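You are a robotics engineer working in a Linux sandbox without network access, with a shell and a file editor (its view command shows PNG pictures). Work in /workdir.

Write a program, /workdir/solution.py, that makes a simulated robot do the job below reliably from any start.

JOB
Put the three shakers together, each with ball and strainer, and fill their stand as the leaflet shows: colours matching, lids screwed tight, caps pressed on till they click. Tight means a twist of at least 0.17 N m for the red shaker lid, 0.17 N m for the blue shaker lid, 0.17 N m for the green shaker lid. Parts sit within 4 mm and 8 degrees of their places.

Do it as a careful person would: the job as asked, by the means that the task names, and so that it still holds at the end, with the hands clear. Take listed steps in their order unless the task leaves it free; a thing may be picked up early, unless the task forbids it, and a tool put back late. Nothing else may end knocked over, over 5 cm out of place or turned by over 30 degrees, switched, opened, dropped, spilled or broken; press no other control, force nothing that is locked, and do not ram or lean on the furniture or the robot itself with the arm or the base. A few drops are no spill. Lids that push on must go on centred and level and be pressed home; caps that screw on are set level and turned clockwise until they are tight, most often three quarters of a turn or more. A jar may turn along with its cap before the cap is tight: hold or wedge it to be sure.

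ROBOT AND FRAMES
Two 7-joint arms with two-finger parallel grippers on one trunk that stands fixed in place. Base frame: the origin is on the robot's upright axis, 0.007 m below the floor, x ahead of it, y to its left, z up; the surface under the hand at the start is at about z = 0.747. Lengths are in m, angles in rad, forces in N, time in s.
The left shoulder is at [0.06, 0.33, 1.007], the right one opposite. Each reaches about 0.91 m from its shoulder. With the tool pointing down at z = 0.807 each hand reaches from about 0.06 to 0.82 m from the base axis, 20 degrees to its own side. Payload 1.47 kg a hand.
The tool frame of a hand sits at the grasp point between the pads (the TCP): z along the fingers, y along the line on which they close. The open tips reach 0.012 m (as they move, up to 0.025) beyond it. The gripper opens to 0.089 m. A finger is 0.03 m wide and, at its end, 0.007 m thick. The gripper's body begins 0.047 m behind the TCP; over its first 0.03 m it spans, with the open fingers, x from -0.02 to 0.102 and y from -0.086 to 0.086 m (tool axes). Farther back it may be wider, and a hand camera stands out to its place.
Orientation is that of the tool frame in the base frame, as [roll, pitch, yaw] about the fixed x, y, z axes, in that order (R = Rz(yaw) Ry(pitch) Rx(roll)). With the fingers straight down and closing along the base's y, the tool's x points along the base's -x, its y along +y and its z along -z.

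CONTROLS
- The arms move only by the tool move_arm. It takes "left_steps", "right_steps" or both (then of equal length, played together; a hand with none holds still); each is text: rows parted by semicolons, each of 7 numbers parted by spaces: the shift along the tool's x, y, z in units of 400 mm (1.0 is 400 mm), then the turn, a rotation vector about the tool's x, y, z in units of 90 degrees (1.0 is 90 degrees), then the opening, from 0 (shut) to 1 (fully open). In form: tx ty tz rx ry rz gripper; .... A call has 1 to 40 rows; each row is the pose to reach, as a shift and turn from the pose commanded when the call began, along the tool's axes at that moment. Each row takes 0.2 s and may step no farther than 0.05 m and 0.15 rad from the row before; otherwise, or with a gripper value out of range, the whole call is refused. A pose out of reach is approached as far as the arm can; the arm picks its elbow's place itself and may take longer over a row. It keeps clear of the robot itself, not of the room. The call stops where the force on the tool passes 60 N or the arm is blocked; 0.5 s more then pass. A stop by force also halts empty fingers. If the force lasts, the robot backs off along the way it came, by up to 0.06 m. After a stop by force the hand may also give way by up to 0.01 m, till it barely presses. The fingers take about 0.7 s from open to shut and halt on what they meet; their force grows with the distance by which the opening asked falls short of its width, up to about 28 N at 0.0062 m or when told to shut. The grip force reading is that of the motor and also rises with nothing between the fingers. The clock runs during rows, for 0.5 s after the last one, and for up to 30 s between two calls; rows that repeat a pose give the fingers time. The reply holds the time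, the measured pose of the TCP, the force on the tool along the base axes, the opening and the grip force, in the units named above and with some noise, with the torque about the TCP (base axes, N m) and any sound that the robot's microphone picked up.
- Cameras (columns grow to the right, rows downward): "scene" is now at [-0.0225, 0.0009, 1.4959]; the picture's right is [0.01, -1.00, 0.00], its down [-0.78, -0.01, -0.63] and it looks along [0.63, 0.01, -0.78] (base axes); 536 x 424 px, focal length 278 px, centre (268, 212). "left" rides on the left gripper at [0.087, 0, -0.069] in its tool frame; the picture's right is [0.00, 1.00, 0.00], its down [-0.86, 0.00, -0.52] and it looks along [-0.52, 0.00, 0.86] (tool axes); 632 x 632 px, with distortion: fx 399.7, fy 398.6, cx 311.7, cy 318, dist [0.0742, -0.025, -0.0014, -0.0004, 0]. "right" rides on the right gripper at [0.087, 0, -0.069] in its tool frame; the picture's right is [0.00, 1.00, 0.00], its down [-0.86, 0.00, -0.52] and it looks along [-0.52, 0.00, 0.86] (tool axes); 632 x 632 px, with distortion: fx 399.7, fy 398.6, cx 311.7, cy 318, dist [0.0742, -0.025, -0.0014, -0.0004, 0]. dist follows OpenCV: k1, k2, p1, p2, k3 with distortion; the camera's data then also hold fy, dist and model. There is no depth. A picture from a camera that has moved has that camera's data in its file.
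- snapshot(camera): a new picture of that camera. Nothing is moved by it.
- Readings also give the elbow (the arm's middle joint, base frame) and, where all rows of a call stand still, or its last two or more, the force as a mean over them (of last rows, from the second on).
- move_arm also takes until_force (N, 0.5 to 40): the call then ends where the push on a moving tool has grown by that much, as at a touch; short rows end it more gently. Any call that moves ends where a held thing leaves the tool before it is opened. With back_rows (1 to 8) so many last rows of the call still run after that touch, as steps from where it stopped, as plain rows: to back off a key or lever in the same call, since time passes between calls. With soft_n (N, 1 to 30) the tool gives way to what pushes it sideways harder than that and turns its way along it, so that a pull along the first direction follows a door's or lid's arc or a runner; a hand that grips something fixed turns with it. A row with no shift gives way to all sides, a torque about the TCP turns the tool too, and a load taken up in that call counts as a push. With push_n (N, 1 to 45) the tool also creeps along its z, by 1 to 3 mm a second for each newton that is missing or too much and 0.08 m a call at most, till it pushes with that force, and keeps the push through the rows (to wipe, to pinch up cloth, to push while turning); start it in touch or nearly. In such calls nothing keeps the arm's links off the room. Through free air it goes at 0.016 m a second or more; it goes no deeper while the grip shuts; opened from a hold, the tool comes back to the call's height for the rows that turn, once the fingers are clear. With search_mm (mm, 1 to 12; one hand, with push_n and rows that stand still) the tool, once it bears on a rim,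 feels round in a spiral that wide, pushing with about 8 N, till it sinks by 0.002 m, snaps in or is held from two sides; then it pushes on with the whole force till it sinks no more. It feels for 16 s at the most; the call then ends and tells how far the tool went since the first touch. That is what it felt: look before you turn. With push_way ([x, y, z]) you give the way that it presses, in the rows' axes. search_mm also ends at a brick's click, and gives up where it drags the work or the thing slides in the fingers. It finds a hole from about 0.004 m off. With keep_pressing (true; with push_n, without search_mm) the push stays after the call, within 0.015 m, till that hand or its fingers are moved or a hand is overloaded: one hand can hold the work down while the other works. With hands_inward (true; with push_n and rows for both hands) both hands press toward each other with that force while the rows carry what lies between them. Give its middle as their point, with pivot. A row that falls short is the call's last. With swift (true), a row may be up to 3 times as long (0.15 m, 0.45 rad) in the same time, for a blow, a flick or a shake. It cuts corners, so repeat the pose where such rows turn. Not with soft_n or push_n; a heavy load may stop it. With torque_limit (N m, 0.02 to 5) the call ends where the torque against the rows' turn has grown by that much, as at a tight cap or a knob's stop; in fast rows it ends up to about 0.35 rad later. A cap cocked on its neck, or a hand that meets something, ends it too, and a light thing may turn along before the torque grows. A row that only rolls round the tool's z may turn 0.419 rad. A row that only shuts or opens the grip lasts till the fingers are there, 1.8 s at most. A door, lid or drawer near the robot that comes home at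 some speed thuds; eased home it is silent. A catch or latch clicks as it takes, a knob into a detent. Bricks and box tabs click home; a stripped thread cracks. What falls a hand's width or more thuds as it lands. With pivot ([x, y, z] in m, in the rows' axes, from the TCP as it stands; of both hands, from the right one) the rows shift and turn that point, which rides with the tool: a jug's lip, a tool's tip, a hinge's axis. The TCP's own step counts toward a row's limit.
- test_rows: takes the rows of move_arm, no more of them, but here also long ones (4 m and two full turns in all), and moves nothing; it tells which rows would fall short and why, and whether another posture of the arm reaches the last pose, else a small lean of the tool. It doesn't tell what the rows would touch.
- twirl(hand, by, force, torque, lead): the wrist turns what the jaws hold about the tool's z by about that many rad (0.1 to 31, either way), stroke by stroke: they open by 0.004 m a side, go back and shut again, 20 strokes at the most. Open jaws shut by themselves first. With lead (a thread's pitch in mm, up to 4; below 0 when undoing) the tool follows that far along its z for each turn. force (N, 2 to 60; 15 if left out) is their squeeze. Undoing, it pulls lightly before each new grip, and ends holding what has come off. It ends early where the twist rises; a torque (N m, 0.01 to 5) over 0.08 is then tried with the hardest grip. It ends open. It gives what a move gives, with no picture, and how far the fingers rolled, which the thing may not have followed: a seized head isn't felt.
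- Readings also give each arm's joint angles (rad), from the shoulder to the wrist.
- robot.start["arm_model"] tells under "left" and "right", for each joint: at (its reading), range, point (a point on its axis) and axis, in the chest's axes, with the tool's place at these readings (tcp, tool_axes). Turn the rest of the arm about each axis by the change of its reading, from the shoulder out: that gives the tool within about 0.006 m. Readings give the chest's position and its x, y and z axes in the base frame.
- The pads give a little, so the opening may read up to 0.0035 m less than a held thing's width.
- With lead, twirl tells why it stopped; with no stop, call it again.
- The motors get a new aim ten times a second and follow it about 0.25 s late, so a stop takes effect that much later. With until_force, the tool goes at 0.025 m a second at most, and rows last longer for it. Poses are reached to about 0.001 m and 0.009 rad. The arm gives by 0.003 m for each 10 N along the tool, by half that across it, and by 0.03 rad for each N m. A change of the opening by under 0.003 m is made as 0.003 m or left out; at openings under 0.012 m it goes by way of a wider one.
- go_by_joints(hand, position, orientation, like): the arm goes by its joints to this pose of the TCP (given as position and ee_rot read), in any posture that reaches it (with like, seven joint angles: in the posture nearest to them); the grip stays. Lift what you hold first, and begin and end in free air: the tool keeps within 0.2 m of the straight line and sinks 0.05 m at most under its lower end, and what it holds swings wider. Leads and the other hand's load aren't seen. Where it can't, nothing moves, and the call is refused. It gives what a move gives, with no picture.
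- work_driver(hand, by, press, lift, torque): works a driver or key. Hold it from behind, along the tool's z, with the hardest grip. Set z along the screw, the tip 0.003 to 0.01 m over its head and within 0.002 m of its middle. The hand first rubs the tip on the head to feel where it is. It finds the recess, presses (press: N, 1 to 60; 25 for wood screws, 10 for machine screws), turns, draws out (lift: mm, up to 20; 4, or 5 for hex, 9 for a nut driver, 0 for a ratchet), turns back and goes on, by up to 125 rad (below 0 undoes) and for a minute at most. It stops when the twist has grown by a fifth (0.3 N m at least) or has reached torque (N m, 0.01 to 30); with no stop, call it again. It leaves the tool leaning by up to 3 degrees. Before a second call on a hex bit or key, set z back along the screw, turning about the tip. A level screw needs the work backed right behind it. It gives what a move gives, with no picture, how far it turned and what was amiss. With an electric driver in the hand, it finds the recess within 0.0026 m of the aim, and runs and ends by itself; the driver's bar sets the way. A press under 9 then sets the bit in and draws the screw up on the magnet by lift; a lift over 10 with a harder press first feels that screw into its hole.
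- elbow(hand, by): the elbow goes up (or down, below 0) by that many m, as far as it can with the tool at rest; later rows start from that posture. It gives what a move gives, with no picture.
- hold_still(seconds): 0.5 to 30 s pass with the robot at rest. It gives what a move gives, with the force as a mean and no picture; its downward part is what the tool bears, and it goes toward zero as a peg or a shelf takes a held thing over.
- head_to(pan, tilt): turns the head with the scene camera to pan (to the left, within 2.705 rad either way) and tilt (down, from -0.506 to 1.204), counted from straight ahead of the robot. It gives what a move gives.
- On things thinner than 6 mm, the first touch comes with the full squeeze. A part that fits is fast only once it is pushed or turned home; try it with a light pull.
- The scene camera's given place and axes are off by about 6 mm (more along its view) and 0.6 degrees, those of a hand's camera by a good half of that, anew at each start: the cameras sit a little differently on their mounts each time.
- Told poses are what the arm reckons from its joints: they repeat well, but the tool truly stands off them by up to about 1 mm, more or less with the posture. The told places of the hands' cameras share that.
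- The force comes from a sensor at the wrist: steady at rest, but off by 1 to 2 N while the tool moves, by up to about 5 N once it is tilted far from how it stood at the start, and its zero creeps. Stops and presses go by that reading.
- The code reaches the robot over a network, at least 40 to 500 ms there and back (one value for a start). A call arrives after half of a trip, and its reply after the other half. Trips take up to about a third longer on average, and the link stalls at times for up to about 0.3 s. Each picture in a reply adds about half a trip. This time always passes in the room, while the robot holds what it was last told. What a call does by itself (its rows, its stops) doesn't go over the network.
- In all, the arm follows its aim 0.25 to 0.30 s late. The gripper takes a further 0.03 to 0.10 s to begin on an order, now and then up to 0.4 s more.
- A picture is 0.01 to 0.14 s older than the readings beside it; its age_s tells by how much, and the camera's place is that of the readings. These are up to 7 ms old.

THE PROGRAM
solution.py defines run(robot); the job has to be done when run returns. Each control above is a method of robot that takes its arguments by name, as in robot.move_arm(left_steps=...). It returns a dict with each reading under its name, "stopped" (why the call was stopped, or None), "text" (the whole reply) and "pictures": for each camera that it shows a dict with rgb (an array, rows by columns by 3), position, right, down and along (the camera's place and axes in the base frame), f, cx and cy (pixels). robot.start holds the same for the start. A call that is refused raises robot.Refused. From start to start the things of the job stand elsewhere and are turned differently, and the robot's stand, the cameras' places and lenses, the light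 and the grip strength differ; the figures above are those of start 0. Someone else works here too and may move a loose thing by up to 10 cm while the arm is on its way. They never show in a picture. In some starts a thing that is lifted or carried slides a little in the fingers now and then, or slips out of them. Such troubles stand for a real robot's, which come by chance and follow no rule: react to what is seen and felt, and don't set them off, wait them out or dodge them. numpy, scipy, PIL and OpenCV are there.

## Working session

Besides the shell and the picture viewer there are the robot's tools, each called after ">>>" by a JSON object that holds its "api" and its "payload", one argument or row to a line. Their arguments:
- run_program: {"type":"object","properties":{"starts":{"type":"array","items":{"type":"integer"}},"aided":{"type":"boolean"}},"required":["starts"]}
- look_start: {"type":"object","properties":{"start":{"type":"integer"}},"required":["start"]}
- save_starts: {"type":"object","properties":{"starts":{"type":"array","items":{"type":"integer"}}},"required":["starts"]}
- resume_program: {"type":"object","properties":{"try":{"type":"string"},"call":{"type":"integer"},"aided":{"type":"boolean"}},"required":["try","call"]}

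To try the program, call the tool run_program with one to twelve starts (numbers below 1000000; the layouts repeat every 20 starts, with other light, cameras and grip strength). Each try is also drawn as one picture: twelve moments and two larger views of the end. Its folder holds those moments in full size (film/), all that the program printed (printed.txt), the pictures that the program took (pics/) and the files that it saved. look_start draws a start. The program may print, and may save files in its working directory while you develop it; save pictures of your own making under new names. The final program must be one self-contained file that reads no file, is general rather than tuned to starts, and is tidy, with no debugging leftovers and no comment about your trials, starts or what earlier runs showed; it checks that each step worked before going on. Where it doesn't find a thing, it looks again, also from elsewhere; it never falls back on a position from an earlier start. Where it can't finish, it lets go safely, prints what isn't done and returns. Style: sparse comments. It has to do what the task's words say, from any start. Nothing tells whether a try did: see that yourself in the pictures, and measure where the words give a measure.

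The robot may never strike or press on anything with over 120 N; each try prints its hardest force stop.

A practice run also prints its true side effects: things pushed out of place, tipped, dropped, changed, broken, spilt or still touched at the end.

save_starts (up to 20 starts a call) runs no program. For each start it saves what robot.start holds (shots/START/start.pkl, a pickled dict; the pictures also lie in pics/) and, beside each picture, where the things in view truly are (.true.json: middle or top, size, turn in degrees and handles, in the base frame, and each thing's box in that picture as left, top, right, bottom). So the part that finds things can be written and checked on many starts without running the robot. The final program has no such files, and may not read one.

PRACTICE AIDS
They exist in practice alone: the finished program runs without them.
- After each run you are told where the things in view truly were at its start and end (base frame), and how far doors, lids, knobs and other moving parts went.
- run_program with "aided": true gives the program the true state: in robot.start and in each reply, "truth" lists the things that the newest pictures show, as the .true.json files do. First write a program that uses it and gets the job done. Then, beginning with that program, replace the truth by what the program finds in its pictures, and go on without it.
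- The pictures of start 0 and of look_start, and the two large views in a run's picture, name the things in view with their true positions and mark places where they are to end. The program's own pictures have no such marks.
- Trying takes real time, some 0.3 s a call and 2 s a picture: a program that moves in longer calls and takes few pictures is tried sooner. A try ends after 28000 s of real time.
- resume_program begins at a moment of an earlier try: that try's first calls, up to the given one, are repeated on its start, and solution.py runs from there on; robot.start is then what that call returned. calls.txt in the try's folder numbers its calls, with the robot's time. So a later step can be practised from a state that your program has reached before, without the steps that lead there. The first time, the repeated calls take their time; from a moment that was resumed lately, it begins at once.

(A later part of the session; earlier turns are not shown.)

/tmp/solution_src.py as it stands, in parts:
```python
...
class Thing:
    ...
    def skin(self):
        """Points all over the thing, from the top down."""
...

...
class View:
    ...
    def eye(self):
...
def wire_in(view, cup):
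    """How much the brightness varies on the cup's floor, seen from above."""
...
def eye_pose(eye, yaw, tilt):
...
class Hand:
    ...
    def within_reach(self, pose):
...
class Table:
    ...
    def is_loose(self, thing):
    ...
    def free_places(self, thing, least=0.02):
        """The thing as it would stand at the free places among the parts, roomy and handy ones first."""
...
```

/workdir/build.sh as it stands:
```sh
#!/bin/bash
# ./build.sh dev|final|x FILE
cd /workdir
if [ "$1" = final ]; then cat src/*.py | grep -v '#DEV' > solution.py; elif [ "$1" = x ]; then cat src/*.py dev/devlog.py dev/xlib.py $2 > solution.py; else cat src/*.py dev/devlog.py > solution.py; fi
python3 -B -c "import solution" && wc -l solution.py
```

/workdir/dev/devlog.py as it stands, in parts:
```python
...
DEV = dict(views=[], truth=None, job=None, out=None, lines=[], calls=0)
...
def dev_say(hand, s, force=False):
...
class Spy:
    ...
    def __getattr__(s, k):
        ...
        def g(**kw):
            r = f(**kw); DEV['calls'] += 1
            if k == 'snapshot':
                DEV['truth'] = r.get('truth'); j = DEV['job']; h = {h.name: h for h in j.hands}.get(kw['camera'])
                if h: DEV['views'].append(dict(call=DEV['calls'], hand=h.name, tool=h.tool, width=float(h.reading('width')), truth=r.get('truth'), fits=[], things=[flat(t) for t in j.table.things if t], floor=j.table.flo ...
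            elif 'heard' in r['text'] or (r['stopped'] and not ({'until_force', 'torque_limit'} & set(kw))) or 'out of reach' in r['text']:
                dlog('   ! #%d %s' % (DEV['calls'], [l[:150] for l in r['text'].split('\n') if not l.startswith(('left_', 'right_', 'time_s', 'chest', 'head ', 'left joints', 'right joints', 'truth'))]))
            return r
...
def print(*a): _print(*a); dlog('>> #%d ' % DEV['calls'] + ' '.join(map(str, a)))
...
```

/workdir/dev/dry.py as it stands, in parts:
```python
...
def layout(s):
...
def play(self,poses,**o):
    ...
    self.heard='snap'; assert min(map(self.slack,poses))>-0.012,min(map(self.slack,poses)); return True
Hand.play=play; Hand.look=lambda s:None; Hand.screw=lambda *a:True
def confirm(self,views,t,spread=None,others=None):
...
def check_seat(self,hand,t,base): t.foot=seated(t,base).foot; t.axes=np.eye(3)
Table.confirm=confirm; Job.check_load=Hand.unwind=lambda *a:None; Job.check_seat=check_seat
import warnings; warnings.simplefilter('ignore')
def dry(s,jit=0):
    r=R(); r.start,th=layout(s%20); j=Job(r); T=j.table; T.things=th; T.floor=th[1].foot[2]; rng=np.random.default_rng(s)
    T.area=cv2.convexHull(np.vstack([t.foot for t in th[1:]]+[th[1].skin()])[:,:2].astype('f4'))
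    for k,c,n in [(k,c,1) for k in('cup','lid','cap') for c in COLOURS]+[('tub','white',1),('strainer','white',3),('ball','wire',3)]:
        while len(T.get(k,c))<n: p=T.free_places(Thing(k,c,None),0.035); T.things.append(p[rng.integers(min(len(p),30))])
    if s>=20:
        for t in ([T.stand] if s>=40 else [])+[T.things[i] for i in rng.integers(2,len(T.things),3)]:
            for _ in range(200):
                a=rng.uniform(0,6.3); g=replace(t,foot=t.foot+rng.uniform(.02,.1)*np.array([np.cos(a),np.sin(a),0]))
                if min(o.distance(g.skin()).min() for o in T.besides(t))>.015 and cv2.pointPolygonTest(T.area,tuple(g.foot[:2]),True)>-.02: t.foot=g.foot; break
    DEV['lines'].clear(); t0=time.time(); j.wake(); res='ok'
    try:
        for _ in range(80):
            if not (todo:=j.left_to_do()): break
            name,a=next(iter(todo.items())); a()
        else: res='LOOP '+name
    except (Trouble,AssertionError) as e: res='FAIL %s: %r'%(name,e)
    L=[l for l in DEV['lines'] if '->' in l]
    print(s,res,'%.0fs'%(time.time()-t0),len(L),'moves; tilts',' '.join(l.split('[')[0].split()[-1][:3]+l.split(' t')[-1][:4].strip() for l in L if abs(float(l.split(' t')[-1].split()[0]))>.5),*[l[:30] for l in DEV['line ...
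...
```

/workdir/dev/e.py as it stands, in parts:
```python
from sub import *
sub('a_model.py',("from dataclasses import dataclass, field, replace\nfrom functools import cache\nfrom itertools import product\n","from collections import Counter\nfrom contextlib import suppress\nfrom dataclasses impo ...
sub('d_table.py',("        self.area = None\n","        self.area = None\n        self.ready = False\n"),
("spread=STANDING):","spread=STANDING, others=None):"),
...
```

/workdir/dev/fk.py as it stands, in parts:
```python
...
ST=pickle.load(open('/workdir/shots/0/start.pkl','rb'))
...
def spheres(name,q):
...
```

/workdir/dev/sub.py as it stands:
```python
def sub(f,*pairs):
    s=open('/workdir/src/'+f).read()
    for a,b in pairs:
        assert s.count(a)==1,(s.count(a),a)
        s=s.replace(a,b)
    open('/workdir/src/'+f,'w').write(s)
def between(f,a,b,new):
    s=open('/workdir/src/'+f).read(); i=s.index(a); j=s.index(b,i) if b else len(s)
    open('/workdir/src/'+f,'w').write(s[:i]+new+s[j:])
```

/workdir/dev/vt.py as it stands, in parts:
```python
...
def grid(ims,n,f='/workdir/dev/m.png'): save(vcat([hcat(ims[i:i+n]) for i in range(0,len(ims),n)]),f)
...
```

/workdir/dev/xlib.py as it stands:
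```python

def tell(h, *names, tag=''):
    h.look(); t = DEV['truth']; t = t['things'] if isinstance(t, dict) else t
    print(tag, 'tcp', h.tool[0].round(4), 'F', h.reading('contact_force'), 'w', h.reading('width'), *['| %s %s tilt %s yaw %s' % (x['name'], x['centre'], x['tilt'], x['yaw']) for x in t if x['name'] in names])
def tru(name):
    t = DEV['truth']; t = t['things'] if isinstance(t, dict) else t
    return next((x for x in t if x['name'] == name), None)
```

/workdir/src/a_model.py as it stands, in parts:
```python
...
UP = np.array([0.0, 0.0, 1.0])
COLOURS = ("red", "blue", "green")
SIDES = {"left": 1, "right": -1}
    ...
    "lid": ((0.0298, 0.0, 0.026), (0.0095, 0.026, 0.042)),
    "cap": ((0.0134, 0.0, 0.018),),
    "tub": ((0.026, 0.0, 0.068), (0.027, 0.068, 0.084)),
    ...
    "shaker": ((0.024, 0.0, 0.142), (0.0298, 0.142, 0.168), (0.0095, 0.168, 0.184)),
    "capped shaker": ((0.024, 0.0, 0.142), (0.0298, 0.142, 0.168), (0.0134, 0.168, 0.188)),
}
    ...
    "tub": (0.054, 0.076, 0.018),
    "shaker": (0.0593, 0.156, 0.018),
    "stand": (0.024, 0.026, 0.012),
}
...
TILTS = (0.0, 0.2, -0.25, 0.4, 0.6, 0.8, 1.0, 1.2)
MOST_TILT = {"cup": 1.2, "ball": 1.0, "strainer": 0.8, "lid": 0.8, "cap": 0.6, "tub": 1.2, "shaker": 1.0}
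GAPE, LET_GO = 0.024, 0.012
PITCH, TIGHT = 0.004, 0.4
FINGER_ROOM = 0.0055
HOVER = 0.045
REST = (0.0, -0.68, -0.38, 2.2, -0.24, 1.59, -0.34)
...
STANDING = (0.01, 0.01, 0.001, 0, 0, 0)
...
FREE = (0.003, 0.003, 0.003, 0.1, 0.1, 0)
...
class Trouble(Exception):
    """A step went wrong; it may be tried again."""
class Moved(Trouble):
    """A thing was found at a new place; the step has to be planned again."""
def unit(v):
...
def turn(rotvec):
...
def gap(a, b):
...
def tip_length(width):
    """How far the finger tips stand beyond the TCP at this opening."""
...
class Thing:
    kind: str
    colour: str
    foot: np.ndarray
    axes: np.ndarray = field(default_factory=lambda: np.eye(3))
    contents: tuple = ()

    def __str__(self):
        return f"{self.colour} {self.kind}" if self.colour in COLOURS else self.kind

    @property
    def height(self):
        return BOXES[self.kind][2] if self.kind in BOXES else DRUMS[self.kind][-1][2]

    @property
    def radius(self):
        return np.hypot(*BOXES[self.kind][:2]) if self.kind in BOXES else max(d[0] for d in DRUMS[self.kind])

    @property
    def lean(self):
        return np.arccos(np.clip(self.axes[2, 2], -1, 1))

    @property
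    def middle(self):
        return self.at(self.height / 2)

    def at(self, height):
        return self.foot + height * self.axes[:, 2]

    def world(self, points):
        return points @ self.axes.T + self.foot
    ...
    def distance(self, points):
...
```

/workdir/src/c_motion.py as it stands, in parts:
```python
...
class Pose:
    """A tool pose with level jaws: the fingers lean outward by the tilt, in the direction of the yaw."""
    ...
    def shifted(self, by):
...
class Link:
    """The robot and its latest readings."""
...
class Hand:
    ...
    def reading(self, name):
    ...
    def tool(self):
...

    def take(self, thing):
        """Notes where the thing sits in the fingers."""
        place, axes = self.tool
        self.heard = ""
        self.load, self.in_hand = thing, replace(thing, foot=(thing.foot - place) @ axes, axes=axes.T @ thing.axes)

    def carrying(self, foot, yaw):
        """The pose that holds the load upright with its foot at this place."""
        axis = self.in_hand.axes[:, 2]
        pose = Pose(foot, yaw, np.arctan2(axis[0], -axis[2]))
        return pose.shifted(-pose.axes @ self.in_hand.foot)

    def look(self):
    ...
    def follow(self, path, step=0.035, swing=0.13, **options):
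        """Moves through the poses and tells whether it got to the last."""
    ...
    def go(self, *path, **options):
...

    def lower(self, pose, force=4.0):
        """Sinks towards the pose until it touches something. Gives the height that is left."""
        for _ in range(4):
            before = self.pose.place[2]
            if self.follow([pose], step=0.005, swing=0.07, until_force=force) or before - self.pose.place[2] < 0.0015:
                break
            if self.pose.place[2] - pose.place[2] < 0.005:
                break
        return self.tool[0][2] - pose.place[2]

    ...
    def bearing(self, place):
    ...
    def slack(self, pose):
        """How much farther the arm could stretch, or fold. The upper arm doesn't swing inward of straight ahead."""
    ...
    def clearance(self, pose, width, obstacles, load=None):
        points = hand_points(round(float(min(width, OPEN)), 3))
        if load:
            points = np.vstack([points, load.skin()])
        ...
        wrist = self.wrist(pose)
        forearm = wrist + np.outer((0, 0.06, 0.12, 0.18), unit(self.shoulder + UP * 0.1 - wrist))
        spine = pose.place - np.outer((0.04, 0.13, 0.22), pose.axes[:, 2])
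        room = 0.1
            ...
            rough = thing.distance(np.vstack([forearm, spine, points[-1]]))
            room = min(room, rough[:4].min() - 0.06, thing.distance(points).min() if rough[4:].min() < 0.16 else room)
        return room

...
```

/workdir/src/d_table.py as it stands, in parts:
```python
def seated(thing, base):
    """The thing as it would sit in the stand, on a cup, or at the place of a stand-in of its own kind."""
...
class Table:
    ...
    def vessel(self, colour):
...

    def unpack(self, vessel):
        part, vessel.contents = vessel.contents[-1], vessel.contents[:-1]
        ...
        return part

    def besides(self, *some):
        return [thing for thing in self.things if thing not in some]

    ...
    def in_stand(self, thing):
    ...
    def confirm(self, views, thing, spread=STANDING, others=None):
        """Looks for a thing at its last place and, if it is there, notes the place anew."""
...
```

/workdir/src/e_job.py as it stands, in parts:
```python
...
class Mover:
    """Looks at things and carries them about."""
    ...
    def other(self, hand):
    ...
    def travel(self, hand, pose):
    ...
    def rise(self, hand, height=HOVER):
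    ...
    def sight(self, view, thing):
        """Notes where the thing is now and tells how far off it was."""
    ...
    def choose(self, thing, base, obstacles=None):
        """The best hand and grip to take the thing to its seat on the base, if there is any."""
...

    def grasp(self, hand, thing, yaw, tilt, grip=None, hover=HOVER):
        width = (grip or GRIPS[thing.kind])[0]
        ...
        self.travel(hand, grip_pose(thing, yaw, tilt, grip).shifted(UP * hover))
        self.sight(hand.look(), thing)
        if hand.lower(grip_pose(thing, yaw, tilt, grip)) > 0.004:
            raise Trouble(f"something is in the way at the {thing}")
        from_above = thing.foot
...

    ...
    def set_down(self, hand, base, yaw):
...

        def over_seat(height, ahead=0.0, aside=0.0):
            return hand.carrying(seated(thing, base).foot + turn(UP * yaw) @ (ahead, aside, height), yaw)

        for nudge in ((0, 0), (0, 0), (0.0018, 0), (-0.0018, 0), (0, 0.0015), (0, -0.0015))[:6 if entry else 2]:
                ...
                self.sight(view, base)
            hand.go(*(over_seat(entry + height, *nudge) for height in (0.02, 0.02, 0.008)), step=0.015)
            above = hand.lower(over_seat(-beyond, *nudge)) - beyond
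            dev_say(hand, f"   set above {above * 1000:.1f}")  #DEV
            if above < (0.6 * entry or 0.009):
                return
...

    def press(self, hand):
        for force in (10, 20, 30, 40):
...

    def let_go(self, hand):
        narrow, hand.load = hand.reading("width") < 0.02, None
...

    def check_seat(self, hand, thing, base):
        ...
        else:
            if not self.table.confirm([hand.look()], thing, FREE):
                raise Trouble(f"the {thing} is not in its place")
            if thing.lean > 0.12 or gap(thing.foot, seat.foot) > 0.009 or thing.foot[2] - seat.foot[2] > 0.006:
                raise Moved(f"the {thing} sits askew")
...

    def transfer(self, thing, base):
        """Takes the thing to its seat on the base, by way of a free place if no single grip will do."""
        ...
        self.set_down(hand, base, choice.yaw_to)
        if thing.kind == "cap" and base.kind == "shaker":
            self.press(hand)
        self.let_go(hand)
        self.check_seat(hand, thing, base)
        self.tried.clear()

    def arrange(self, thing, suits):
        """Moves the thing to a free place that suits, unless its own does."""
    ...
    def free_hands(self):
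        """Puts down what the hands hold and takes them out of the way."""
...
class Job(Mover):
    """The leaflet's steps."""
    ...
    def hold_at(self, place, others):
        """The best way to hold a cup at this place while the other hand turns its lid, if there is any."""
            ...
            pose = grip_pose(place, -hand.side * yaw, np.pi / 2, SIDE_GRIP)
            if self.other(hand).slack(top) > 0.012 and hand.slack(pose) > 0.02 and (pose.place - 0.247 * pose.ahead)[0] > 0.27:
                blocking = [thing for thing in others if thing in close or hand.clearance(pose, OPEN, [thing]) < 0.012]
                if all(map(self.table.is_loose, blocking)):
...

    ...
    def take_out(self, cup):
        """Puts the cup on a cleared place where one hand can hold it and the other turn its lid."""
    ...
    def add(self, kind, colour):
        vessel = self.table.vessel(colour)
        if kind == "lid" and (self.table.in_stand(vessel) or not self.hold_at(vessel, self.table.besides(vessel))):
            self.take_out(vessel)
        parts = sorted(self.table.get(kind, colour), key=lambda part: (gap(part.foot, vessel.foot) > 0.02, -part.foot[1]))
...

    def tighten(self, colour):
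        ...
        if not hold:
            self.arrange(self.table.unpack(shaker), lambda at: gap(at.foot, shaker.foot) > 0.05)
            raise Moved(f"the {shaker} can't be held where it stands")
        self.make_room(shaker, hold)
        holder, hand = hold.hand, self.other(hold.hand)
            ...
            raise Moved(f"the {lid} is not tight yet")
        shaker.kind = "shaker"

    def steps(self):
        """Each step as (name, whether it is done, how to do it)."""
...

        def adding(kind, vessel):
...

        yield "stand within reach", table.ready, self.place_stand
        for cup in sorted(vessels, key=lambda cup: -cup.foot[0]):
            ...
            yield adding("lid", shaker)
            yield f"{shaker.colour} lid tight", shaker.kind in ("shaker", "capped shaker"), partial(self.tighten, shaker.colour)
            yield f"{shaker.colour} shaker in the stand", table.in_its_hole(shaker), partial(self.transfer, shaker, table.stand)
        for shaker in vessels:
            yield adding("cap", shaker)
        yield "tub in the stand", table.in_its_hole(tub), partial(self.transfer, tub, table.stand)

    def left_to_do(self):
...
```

View /workdir/dev/m.png

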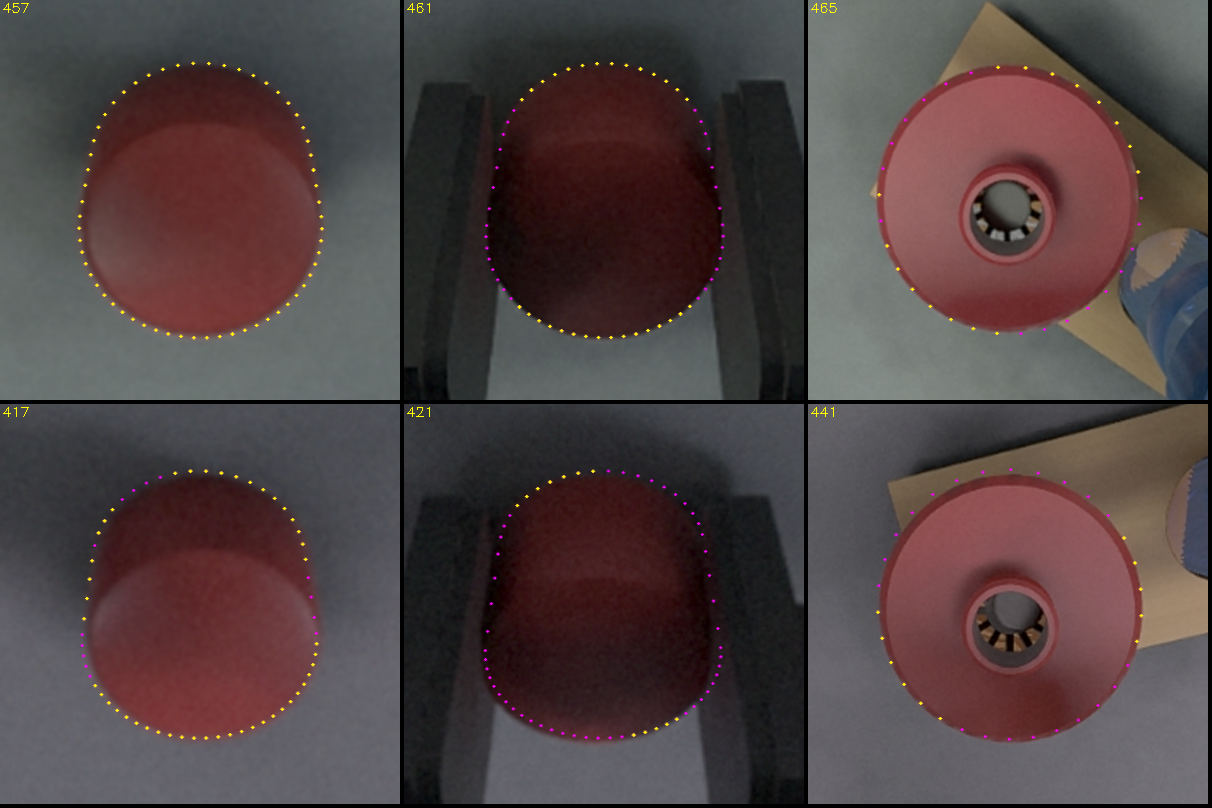

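```bash
cd /workdir/dev && cat > /tmp/e1.py <<'EOF'
import sys; sys.path.insert(0,'/workdir/dev')
from sub import *
sub('a_model.py',
('"cap": ((0.0134, 0.0, 0.018),)','"cap": ((0.0131, 0.0, 0.018),)'),
('(0.0134, 0.168, 0.188)','(0.0131, 0.168, 0.188)'),
('    "shaker": (0.0593, 0.156, 0.018),\n','    "loose shaker": (0.0593, 0.162, 0.018),\n    "shaker": (0.0593, 0.156, 0.018),\n'),
('"tub": 1.2, "shaker": 1.0}','"tub": 1.0, "loose shaker": 1.0, "shaker": 1.0}'),
('    contents: tuple = ()\n','    contents: tuple = ()\n    fast: bool = False\n'),
('FINGER_ROOM = 0.0055\n','FINGER_ROOM, LINK_RADIUS = 0.0055, 0.042\n'),
)
sub('c_motion.py',
('''    def take(self, thing):''','''    @property
    def links(self):
        """Points inside the wrist and the forearm, from the joint angles."""
        model, joints = self.link.robot.start["arm_model"][self.name], []
        axes, shift = np.eye(3), np.array(self.link.robot.start["chest position"])
        for point, axis, angle in zip(model["point"], model["axis"], self.reading("joint angles") - model["at"]):
            joints.append((axes @ point + shift, self.side * axes @ axis))
            axes = axes @ turn(np.multiply(axis, angle))
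            shift = joints[-1][0] - axes @ point
        (_, back), (wrist, outward) = joints[4:6]
        return wrist + np.array([(0, 0), (0, -0.06), (0.07, -0.06), (0.15, 0), (0.22, 0), (0.3, 0)]) @ (back, outward)

    def take(self, thing):'''),
('''        forearm = wrist + np.outer((0, 0.06, 0.12, 0.18), unit(self.shoulder + UP * 0.1 - wrist))
''','''        back = unit(self.shoulder + UP * 0.1 - wrist)
        forearm = wrist + np.outer((0, 0.06, 0.12, 0.18), back) + 0.025 * self.side * np.cross(UP, back)
'''),
('rough[:4].min() - 0.06,','rough[:4].min() - 0.065,'),
('''    def lower(self, pose, force=4.0):''','''    def lower(self, pose, step=0.005):'''),
('self.follow([pose], step=0.005, swing=0.07, until_force=force)','self.follow([pose], step=step, swing=0.07, until_force=3 + 200 * step)'),
)
between('d_table.py','    def unpack(self','    def besides(','')
sub('e_job.py',
('''        self.sight(hand.look(), thing)
        if hand.lower(''','''        self.sight(hand.look(), thing)
        self.check_arm(hand, hover)
        if hand.lower('''),
('''    def grasp(self, hand''','''    def check_arm(self, hand, drop):
        """Makes sure that the arm, as it is posed now, can sink by the drop without touching anything."""
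        links = hand.links - UP * drop
        room = min(links[:, 2].min() - self.table.floor, *(thing.distance(links).min() for thing in self.table.things))
        if room < 0.065: dev_say(hand, f"   ! arm room {room:.3f} {hand.reading('joint angles')}")  #DEV
        if room < LINK_RADIUS + 0.004:
            raise Moved(f"the {hand.name} arm has no room")

    def grasp(self, hand'''),
('''            above = hand.lower(over_seat(-beyond, *nudge)) - beyond
''','''            if thing.kind == "lid" and entry:
                self.hook(hand, over_seat, entry)
            above = hand.lower(over_seat(-beyond, *nudge), 0.005 if base.kind in ("stand", thing.kind) else 0.002) - beyond
'''),
('''        def over_seat(height, ahead=0.0, aside=0.0):
            return hand.carrying(seated(thing, base).foot + turn(UP * yaw) @ (ahead, aside, height), yaw)
''','''        def over_seat(height, ahead=0.0, aside=0.0, dip=0.0):
            return hand.carrying(seated(thing, base).foot + turn(UP * yaw) @ (ahead, aside, height), yaw, dip)
'''),
('(0.6 * entry or 0.009)','(0.5 * entry or 0.009)'),
('for height in (0.02, 0.02, 0.008))','for height in (0.02, 0.02, 0.009))'),
('''        if thing.kind == "cap" and base.kind == "shaker":
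            self.press(hand)
''',''),
('''        else:
            if not self.table.confirm([hand.look()], thing, FREE):
''','''        elif base.kind != "shaker":
            if not self.table.confirm([hand.look()], thing, FREE if thing.colour in COLOURS and thing.kind != "cap" else STANDING):
'''),
('''            if self.other(hand).slack(top) > 0.012 and hand.slack(pose) > 0.02 and (pose.place - 0.247 * pose.ahead)[0] > 0.27:
''','''            flange = pose.place - 0.247 * pose.ahead
            bent = flange[0] > 0.3 and yaw + hand.side * hand.bearing(flange) > 1.2
            if bent and self.other(hand).slack(top) > 0.012 and hand.slack(pose) > 0.02:
'''),
('''        if kind == "lid" and (self.table.in_stand(vessel) or not self.hold_at(vessel, self.table.besides(vessel))):
''','''        if kind == "lid" and not self.hold_at(vessel, self.table.besides(vessel)):
'''),
('''            self.arrange(self.table.unpack(shaker), lambda at: gap(at.foot, shaker.foot) > 0.05)
            raise Moved(f"the {shaker} can't be held where it stands")
''','''            return self.take_out(shaker)
'''),
('''        shaker.kind = "shaker"

''','''        shaker.kind, shaker.contents[-1].fast = "shaker", True

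    def press_cap(self, colour):
        """Presses on the cap with the shut finger tips until it clicks."""
        shaker = self.table.vessel(colour)
        cap = seated(shaker.contents[-1], shaker)
        choice = self.choose(cap, cap)
        if choice is None:
            raise Trouble(f"the {cap} is out of reach")
        hand, pose = choice.hand, Pose(UP, choice.yaw_from, choice.tilt)
        tip = pose.axes @ (-0.015 * np.sign(pose.tilt), 0, tip_length(0))
        hand.opening, hand.heard = 0.001, ""
        self.travel(hand, replace(pose, place=shaker.at(shaker.height + HOVER) - tip))
        self.sight(hand.look(), shaker)
        pose.place = shaker.at(shaker.height) - tip
        hand.go(pose.shifted(UP * 0.012), step=0.015)
        above = hand.lower(pose.shifted(-UP * 0.006), 0.002) - 0.006
        dev_say(hand, f"   cap top {above * 1000:.1f} t{pose.tilt}")  #DEV
        for force in (15, 30, 45):
            if above < 0.007 and not cap.fast:
                hand.play([hand.pose] * 8, push_n=force, push_way=(-UP @ pose.axes).tolist())
                dev_say(hand, f"   press {force} {(hand.tool[0][2] - pose.place[2]) * 1000:.1f}", True)  #DEV
                cap.fast = shaker.contents[-1].fast or "snap" in hand.heard
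        self.rise(hand)
        if not cap.fast:
            raise Moved(f"the {cap} didn't click")
        shaker.contents[-1].fast = True

'''),
('''            yield f"{shaker.colour} lid tight", shaker.kind in ("shaker", "capped shaker"), partial(self.tighten, shaker.colour)
''','''            yield f"{shaker.colour} lid tight", is_fast("lid", shaker), partial(self.tighten, shaker.colour)
'''),
('''            yield adding("cap", shaker)
''','''            yield adding("cap", shaker)
            yield f"{shaker.colour} cap clicked", is_fast("cap", shaker), partial(self.press_cap, shaker.colour)
'''),
('''        yield "stand within reach"''','''        def is_fast(kind, vessel):
            return any(part.fast for part in vessel.contents if part.kind == kind)

        yield "stand within reach"'''),
('''        self.check_seat(hand, thing, base)
        self.tried.clear()''','''        self.check_seat(hand, thing, base)
        thing.fast = thing.kind == "cap" and "snap" in hand.heard
        self.tried.clear()'''),
)
between('e_job.py','    def press(self, hand)','    def let_go(','''    def hook(self, hand, over_seat, entry):
        """Dips the lid's near side past the cup's neck, draws it against the neck and levels it."""
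        way = ((0.009, -0.003, 0.15), (0.0015, -0.003, 0.15), (0.0015, 0.002, 0.15), (-0.003, 0.002, 0.0), (-0.003, 0.0, 0.0))
        path = [over_seat(entry + height, ahead, 0.0, dip) for height, ahead, dip in np.repeat(way, 2, axis=0)]
        hand.follow(path, step=0.002, swing=0.04, until_force=4)

''')
s=open('dry.py').read()
s=s.replace("Job.check_load=","Job.check_arm=Job.check_load=")
s=s.replace("Hand.play=play;","Hand.lower=lambda s,p,*a:s.play([p.shifted(UP*.001)]) and 0; Hand.play=play;")
open('dry.py','w').write(s)
s=open('devlog.py').read()
s=s.replace("or 'out of reach' in r['text']:","or 'out of reach' in r['text'] or 'blocked' in r['text']:").replace("'truth'))]))","'truth', 'stops so', 'strokes', 'fingers rolled'))]))")
open('devlog.py','w').write(s)
EOF
python3 /tmp/e1.py && export OMP_NUM_THREADS=1 && python3 - <<'EOF'
from fk import *
class R: start=ST
for n in SIDES:
    h=Hand(Link(R),n); print(h.links.round(2).tolist(), spheres(n,h.reading('joint angles'))[[0,1,6]].round(2).tolist())
EOF
(python3 dry.py 0 1 2 3 4 5 6 7 8 9 2>&1 | tail -12 & python3 dry.py 10 11 12 13 14 16 17 18 19 2>&1 | tail -12; wait) | sed 's/tilts.*[a-z][a-z][01]\.[0-9]//'; python3 dry.py 15 | cut -c1-100
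```

```text
[[0.37, 0.18, 1.25], [0.34, 0.13, 1.25], [0.29, 0.16, 1.28], [0.25, 0.25, 1.3], [0.2, 0.28, 1.33], [0.13, 0.32, 1.36]] [[0.37, 0.18, 1.25], [0.4, 0.23, 1.25], [0.14, 0.31, 1.36]]
[[0.3, -0.2, 1.34], [0.26, -0.16, 1.34], [0.21, -0.2, 1.35], [0.19, -0.3, 1.35], [0.14, -0.35, 1.36], [0.08, -0.4, 1.36]] [[0.3, -0.2, 1.34], [0.26, -0.16, 1.34], [0.09, -0.39, 1.36]]
    name,a=next(iter(todo.items())); a()
                                     ~^^
  File "/tmp/solution_src.py", line 1200, in transfer
    self.set_down(hand, base, choice.yaw_to)
    ~~~~~~~~~~~~~^^^^^^^^^^^^^^^^^^^^^^^^^^^
  File "/tmp/solution_src.py", line 1146, in set_down
    self.travel(hand, over_seat(entry + 0.02, -0.05 * (base.kind != "stand" and entry > 0)))
                      ~~~~~~~~~^^^^^^^^^^^^^^^^^^^^^^^^^^^^^^^^^^^^^^^^^^^^^^^^^^^^^^^^^^^^
  File "/tmp/solution_src.py", line 1143, in over_seat
    return hand.carrying(seated(thing, base).foot + turn(UP * yaw) @ (ahead, aside, height), yaw, dip)
           ~~~~~~~~~~~~~^^^^^^^^^^^^^^^^^^^^^^^^^^^^^^^^^^^^^^^^^^^^^^^^^^^^^^^^^^^^^^^^^^^^^^^^^^^^^^
TypeError: Hand.carrying() takes 3 positional arguments but 4 were given
    name,a=next(iter(todo.items())); a()
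                                     ~^^
  File "/tmp/solution_src.py", line 1200, in transfer
    self.set_down(hand, base, choice.yaw_to)
    ~~~~~~~~~~~~~^^^^^^^^^^^^^^^^^^^^^^^^^^^
  File "/tmp/solution_src.py", line 1146, in set_down
    self.travel(hand, over_seat(entry + 0.02, -0.05 * (base.kind != "stand" and entry > 0)))
                      ~~~~~~~~~^^^^^^^^^^^^^^^^^^^^^^^^^^^^^^^^^^^^^^^^^^^^^^^^^^^^^^^^^^^^
  File "/tmp/solution_src.py", line 1143, in over_seat
    return hand.carrying(seated(thing, base).foot + turn(UP * yaw) @ (ahead, aside, height), yaw, dip)
           ~~~~~~~~~~~~~^^^^^^^^^^^^^^^^^^^^^^^^^^^^^^^^^^^^^^^^^^^^^^^^^^^^^^^^^^^^^^^^^^^^^^^^^^^^^^
TypeError: Hand.carrying() takes 3 positional arguments but 4 were givenTraceback (most recent call last):
  File "/workdir/dev/dry.py", line 49, in <module>
    for s in map(int,sys.argv[1:]): dry(s)
                                    ~~~^^^
  File "/workdir/dev/dry.py", line 43, in dry
    name,a=next(iter(todo.items())); a()
                                     ~^^
  File "/tmp/solution_src.py", line 1245, in place_stand
    self.arrange(thing, lambda at: min(ghost.distance(at.at(0.01)) for ghost in lane) > at.radius + 0.03)
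    ~~~~~~~~~~~~^^^^^^^^^^^^^^^^^^^^^^^^^^^^^^^^^^^^^^^^^^^^^^^^^^^^^^^^^^^^^^^^^^^^^^^^^^^^^^^^^^^^^^^^^
  File "/tmp/solution_src.py", line 1211, in arrange
    return self.transfer(thing, place)
           ~~~~~~~~~~~~~^^^^^^^^^^^^^^
  File "/tmp/solution_src.py", line 1200, in transfer
    self.set_down(hand, base, choice.yaw_to)
    ~~~~~~~~~~~~~^^^^^^^^^^^^^^^^^^^^^^^^^^^
  File "/tmp/solution_src.py", line 1146, in set_down
    self.travel(hand, over_seat(entry + 0.02, -0.05 * (base.kind != "stand" and entry > 0)))
                      ~~~~~~~~~^^^^^^^^^^^^^^^^^^^^^^^^^^^^^^^^^^^^^^^^^^^^^^^^^^^^^^^^^^^^
  File "/tmp/solution_src.py", line 1143, in over_seat
    return hand.carrying(seated(thing, base).foot + turn(UP * yaw) @ (ahead, aside, height), yaw, dip)
           ~~~~~~~~~~~~~^^^^^^^^^^^^^^^^^^^^^^^^^^^^^^^^^^^^^^^^^^^^^^^^^^^^^^^^^^^^^^^^^^^^^^^^^^^^^^
TypeError: Hand.carrying() takes 3 positional arguments but 4 were given
```

```bash
cd /workdir/dev && cat > /tmp/e1.py <<'EOF'
import sys; sys.path.insert(0,'/workdir/dev')
from sub import *
sub('c_motion.py',
('''    def carrying(self, foot, yaw):
        """The pose that holds the load upright with its foot at this place."""''','''    def carrying(self, foot, yaw, lean=0.0):
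        """The pose that holds the load with its foot at this place, upright or leaning back."""'''),
('np.arctan2(axis[0], -axis[2]))','np.arctan2(axis[0], -axis[2]) + lean)'))
sub('e_job.py',
('''        cap = seated(shaker.contents[-1], shaker)
        choice = self.choose(cap, cap)
''','''        cap = shaker.contents[-1]
        choice = self.choose(seated(cap, shaker), shaker)
'''),
('cap.fast = shaker.contents[-1].fast or "snap"','cap.fast = "snap"'),
('''didn't click")
        shaker.contents[-1].fast = True
''','''didn't click")
'''))
EOF
python3 /tmp/e1.py && cat > dryall.sh <<'EOF'
#!/bin/bash
cd /workdir/dev; export OMP_NUM_THREADS=1
(python3 dry.py $(seq $1 2 $2) 2>&1 | grep -v '^ ' & python3 dry.py $(seq $(($1+1)) 2 $2) 2>&1 | grep -v '^ '; wait) | sed 's/tilts.*[a-z][a-z][01]\.[0-9]//' | sort -n | cut -c1-150
EOF
chmod +x dryall.sh; ./dryall.sh 0 19; python3 dry.py 15 2>&1 | tail -8 | cut -c1-100
```

```text
0 ok 2s 23 moves; tilts  l-1.57 l-1.57 l-1.57
1 ok 5s 25 moves;  l-1.57 l-1.57 l-1.57
2 ok 3s 22 moves;  l-1.57 l-1.57 l-1.57
3 ok 3s 22 moves;  r1.57 r1.57 r1.57
4 ok 4s 24 moves; tilts  l-1.57 l-1.57 l-1.57
5 ok 4s 22 moves;  l-2.0 l-2.0 l-2.0
6 ok 3s 22 moves;  l-1.57 l-1.57 l-1.57
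7 ok 6s 23 moves; tilts  r1.35 r1.57 r1.57
8 ok 3s 23 moves;  l-1.57 l-1.57 l-1.57
9 ok 4s 23 moves;  l-1.57 l-1.57 l-1.57
10 ok 7s 23 moves;  l-1.8 r1.57 r1.57
11 ok 5s 23 moves;  r1.57 r1.57 r1.57
12 ok 5s 23 moves;  l-1.57 l-1.57 l-1.57
13 ok 5s 24 moves;  l-1.57 r1.8 r1.8
14 ok 3s 22 moves;  l-1.57 l-1.57 l-1.57
15 FAIL stand within reach: Trouble('there is no room to handle the green cap') 42s 3 moves; tilts  pull [-0.15563323 -0.03712545 
16 ok 6s 23 moves;  l-1.57 l-1.8 l-1.8
17 ok 2s 24 moves;  l-1.57 l-1.57 l-1.57
18 ok 5s 26 moves;  pull [-0.13985162  0.00644397  r1.57 r1.57 r1.57
19 ok 4s 23 moves;  r2.0 r2.0 r2.0
15 FAIL stand within reach: Trouble('there is no room to handle the green cap') 42s 3 moves; tilts  
ball [0.699 0.182] -> ball [0.58 0.  ] left t0.0 y1.2 -0.6 |#0 0ssnap
green cup [0.487 0.311] -> green cup [0.46 0.12] left t0.0 y-0.0 -0.5 |#0 0ssnap
red cap [0.473 0.21 ] -> red cap [0.52 0.  ] left t0.2 y-0.9 -0.0 |#0 0ssnap
pull [-0.15563323 -0.03712545  0.        ] True True |#0 0ssnap
```

```bash
cd /workdir/dev && export OMP_NUM_THREADS=1 && cat >> vt.py <<'EOF'
def topview(things,area=None,k=520,title=''):
    im=np.full((int(.95*k),int(1.2*k),3),235,'u1'); T=lambda p:(np.stack([.7-p[...,1],1.15-p[...,0]],-1)*k).astype('i4')
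    C=dict(red=(220,40,40),blue=(50,80,220),green=(30,160,50),white=(150,150,150),wire=(0,0,0),wood=(200,160,90))
    if area is not None: cv2.polylines(im,[T(area.reshape(-1,2))],True,(180,180,0))
    for t in things:
        cv2.polylines(im,[cv2.convexHull(T(t.skin()))],True,C[t.colour],2); cv2.putText(im,t.kind[:3],tuple(T(t.middle)+(-10,3)),0,.35,(0,0,0))
    for x in (.4,.6,.8): cv2.putText(im,str(x),tuple(T(np.array([x,.69]))),0,.35,(0,0,0))
    cv2.putText(im,'0 '+title,tuple(T(np.array([.22,0.]))),0,.4,(0,0,0)); return im
EOF
python3 - <<'EOF' 2>&1 | tail -5
from dry import *
ims=[]
for s in (15,18):
    st,th=layout(s); ims.append(topview(th,cv2.convexHull(np.vstack([t.foot for t in th[1:]]+[th[1].skin()])[:,:2].astype('f4'))))
grid(ims,2)
EOF
```

```text
(no output)
```

View /workdir/dev/m.png

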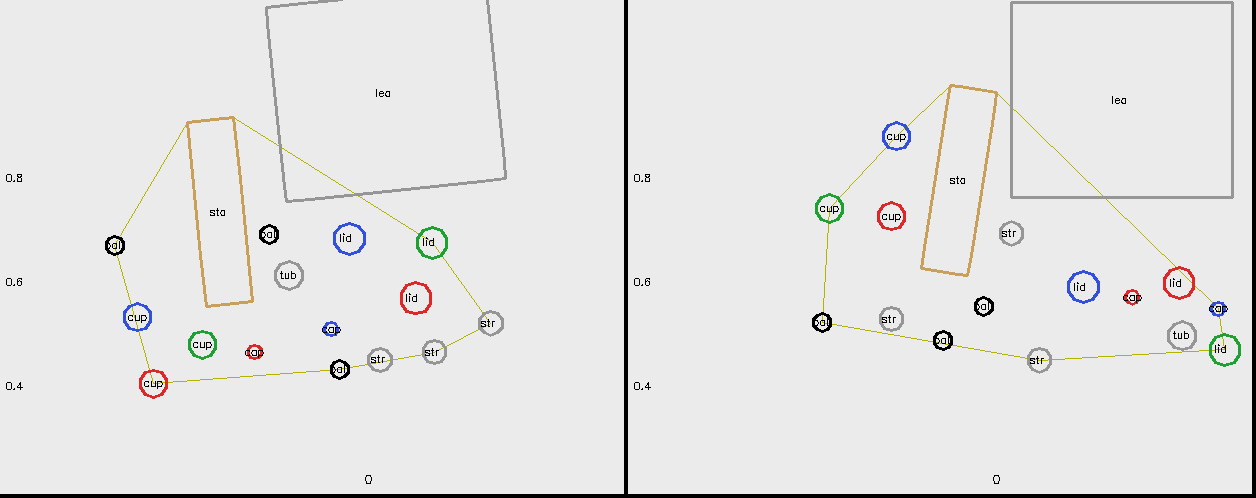

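```bash
cd /workdir/dev && cat > /tmp/e1.py <<'EOF'
import sys; sys.path.insert(0,'/workdir/dev')
from sub import *
between('e_job.py','    def arrange(self','    def free_hands(','''    def arrange(self, thing, suits):
        """Moves the thing to a free place that suits, unless its own does."""
        if not suits(thing):
            self.unblock(thing)
            for place in self.table.free_places(thing):
                if suits(place) and self.choose(thing, place):
                    return self.transfer(thing, place)
            raise Trouble(f"there is no room to handle the {thing}")

    def unblock(self, thing):
        """Moves neighbours away, the nearest first, until the thing can be gripped."""
        neighbours = [other for other in self.table.besides(thing) if self.table.is_loose(other)]
        for other in sorted(neighbours, key=lambda other: other.distance(thing.middle) - other.height / 3)[:4]:
            if not self.choose(thing, thing) and self.choose(other, other):
                self.arrange(other, lambda at: gap(at.foot, thing.foot) > 0.1 + other.height / 2)
        if not self.choose(thing, thing):
            raise Trouble(f"the {thing} can't be gripped where it is")

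''')
EOF
python3 /tmp/e1.py && export OMP_NUM_THREADS=1 && sed -i 's/^    L=\[l for l in DEV/    if res!="ok": save(topview(T.things,T.area,title=str(s)),f"\/tmp\/dry{s}.png")\n    L=[l for l in DEV/' dry.py && rm -f /tmp/dry*.png; python3 dry.py 15 15 2>&1 | tail -1 | cut -c1-100; ./dryall.sh 20 59 | grep -v " ok"; ls /tmp/dry*.png
```

```text
15 ok 8s 29 moves; tilts  pull [-0.15563323 -0.03712545  r1.57 r1.57 r1.57
38 FAIL blue cup in the stand: Trouble("the blue cup can't be gripped where it is") 2s 2 moves; tilts  pull [-0.13985162  0.00644397 
41 FAIL green shaker's cap: AssertionError(np.float64(-0.012852822323253354)) 5s 24 moves;  r1.8 r2.0 r2.0
/tmp/dry38.png
/tmp/dry41.png
```

```bash
cd /workdir/dev && cat > /tmp/e1.py <<'EOF'
import sys; sys.path.insert(0,'/workdir/dev')
from sub import *
sub('e_job.py',
('Pose(UP, choice.yaw_from, choice.tilt)','Pose(UP, choice.yaw_from, 1.3 * choice.tilt)'),
('self.travel(hand, replace(pose, place=shaker.at(shaker.height + HOVER) - tip))','self.travel(hand, hand.within_reach(replace(pose, place=shaker.at(shaker.height + HOVER) - tip)))'))
EOF
python3 /tmp/e1.py && cat > x2.py <<'EOF'
_cs = Mover.check_seat
def _check_seat(self, hand, thing, base):
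    _cs(self, hand, thing, base)
    if thing.kind == 'cup' and base.kind == 'stand' and not thing.contents:
        self.travel(hand, hand.within_reach(eye_pose(thing.at(0.3), hand.pose.yaw, max(hand.pose.tilt, 0.45))))
        dev_say(hand, '   empty %.2f' % wire_in(hand.look(), thing))
Mover.check_seat = _check_seat
EOF
cd .. && ./build.sh x dev/x2.py
```

```text
1529 solution.py
```

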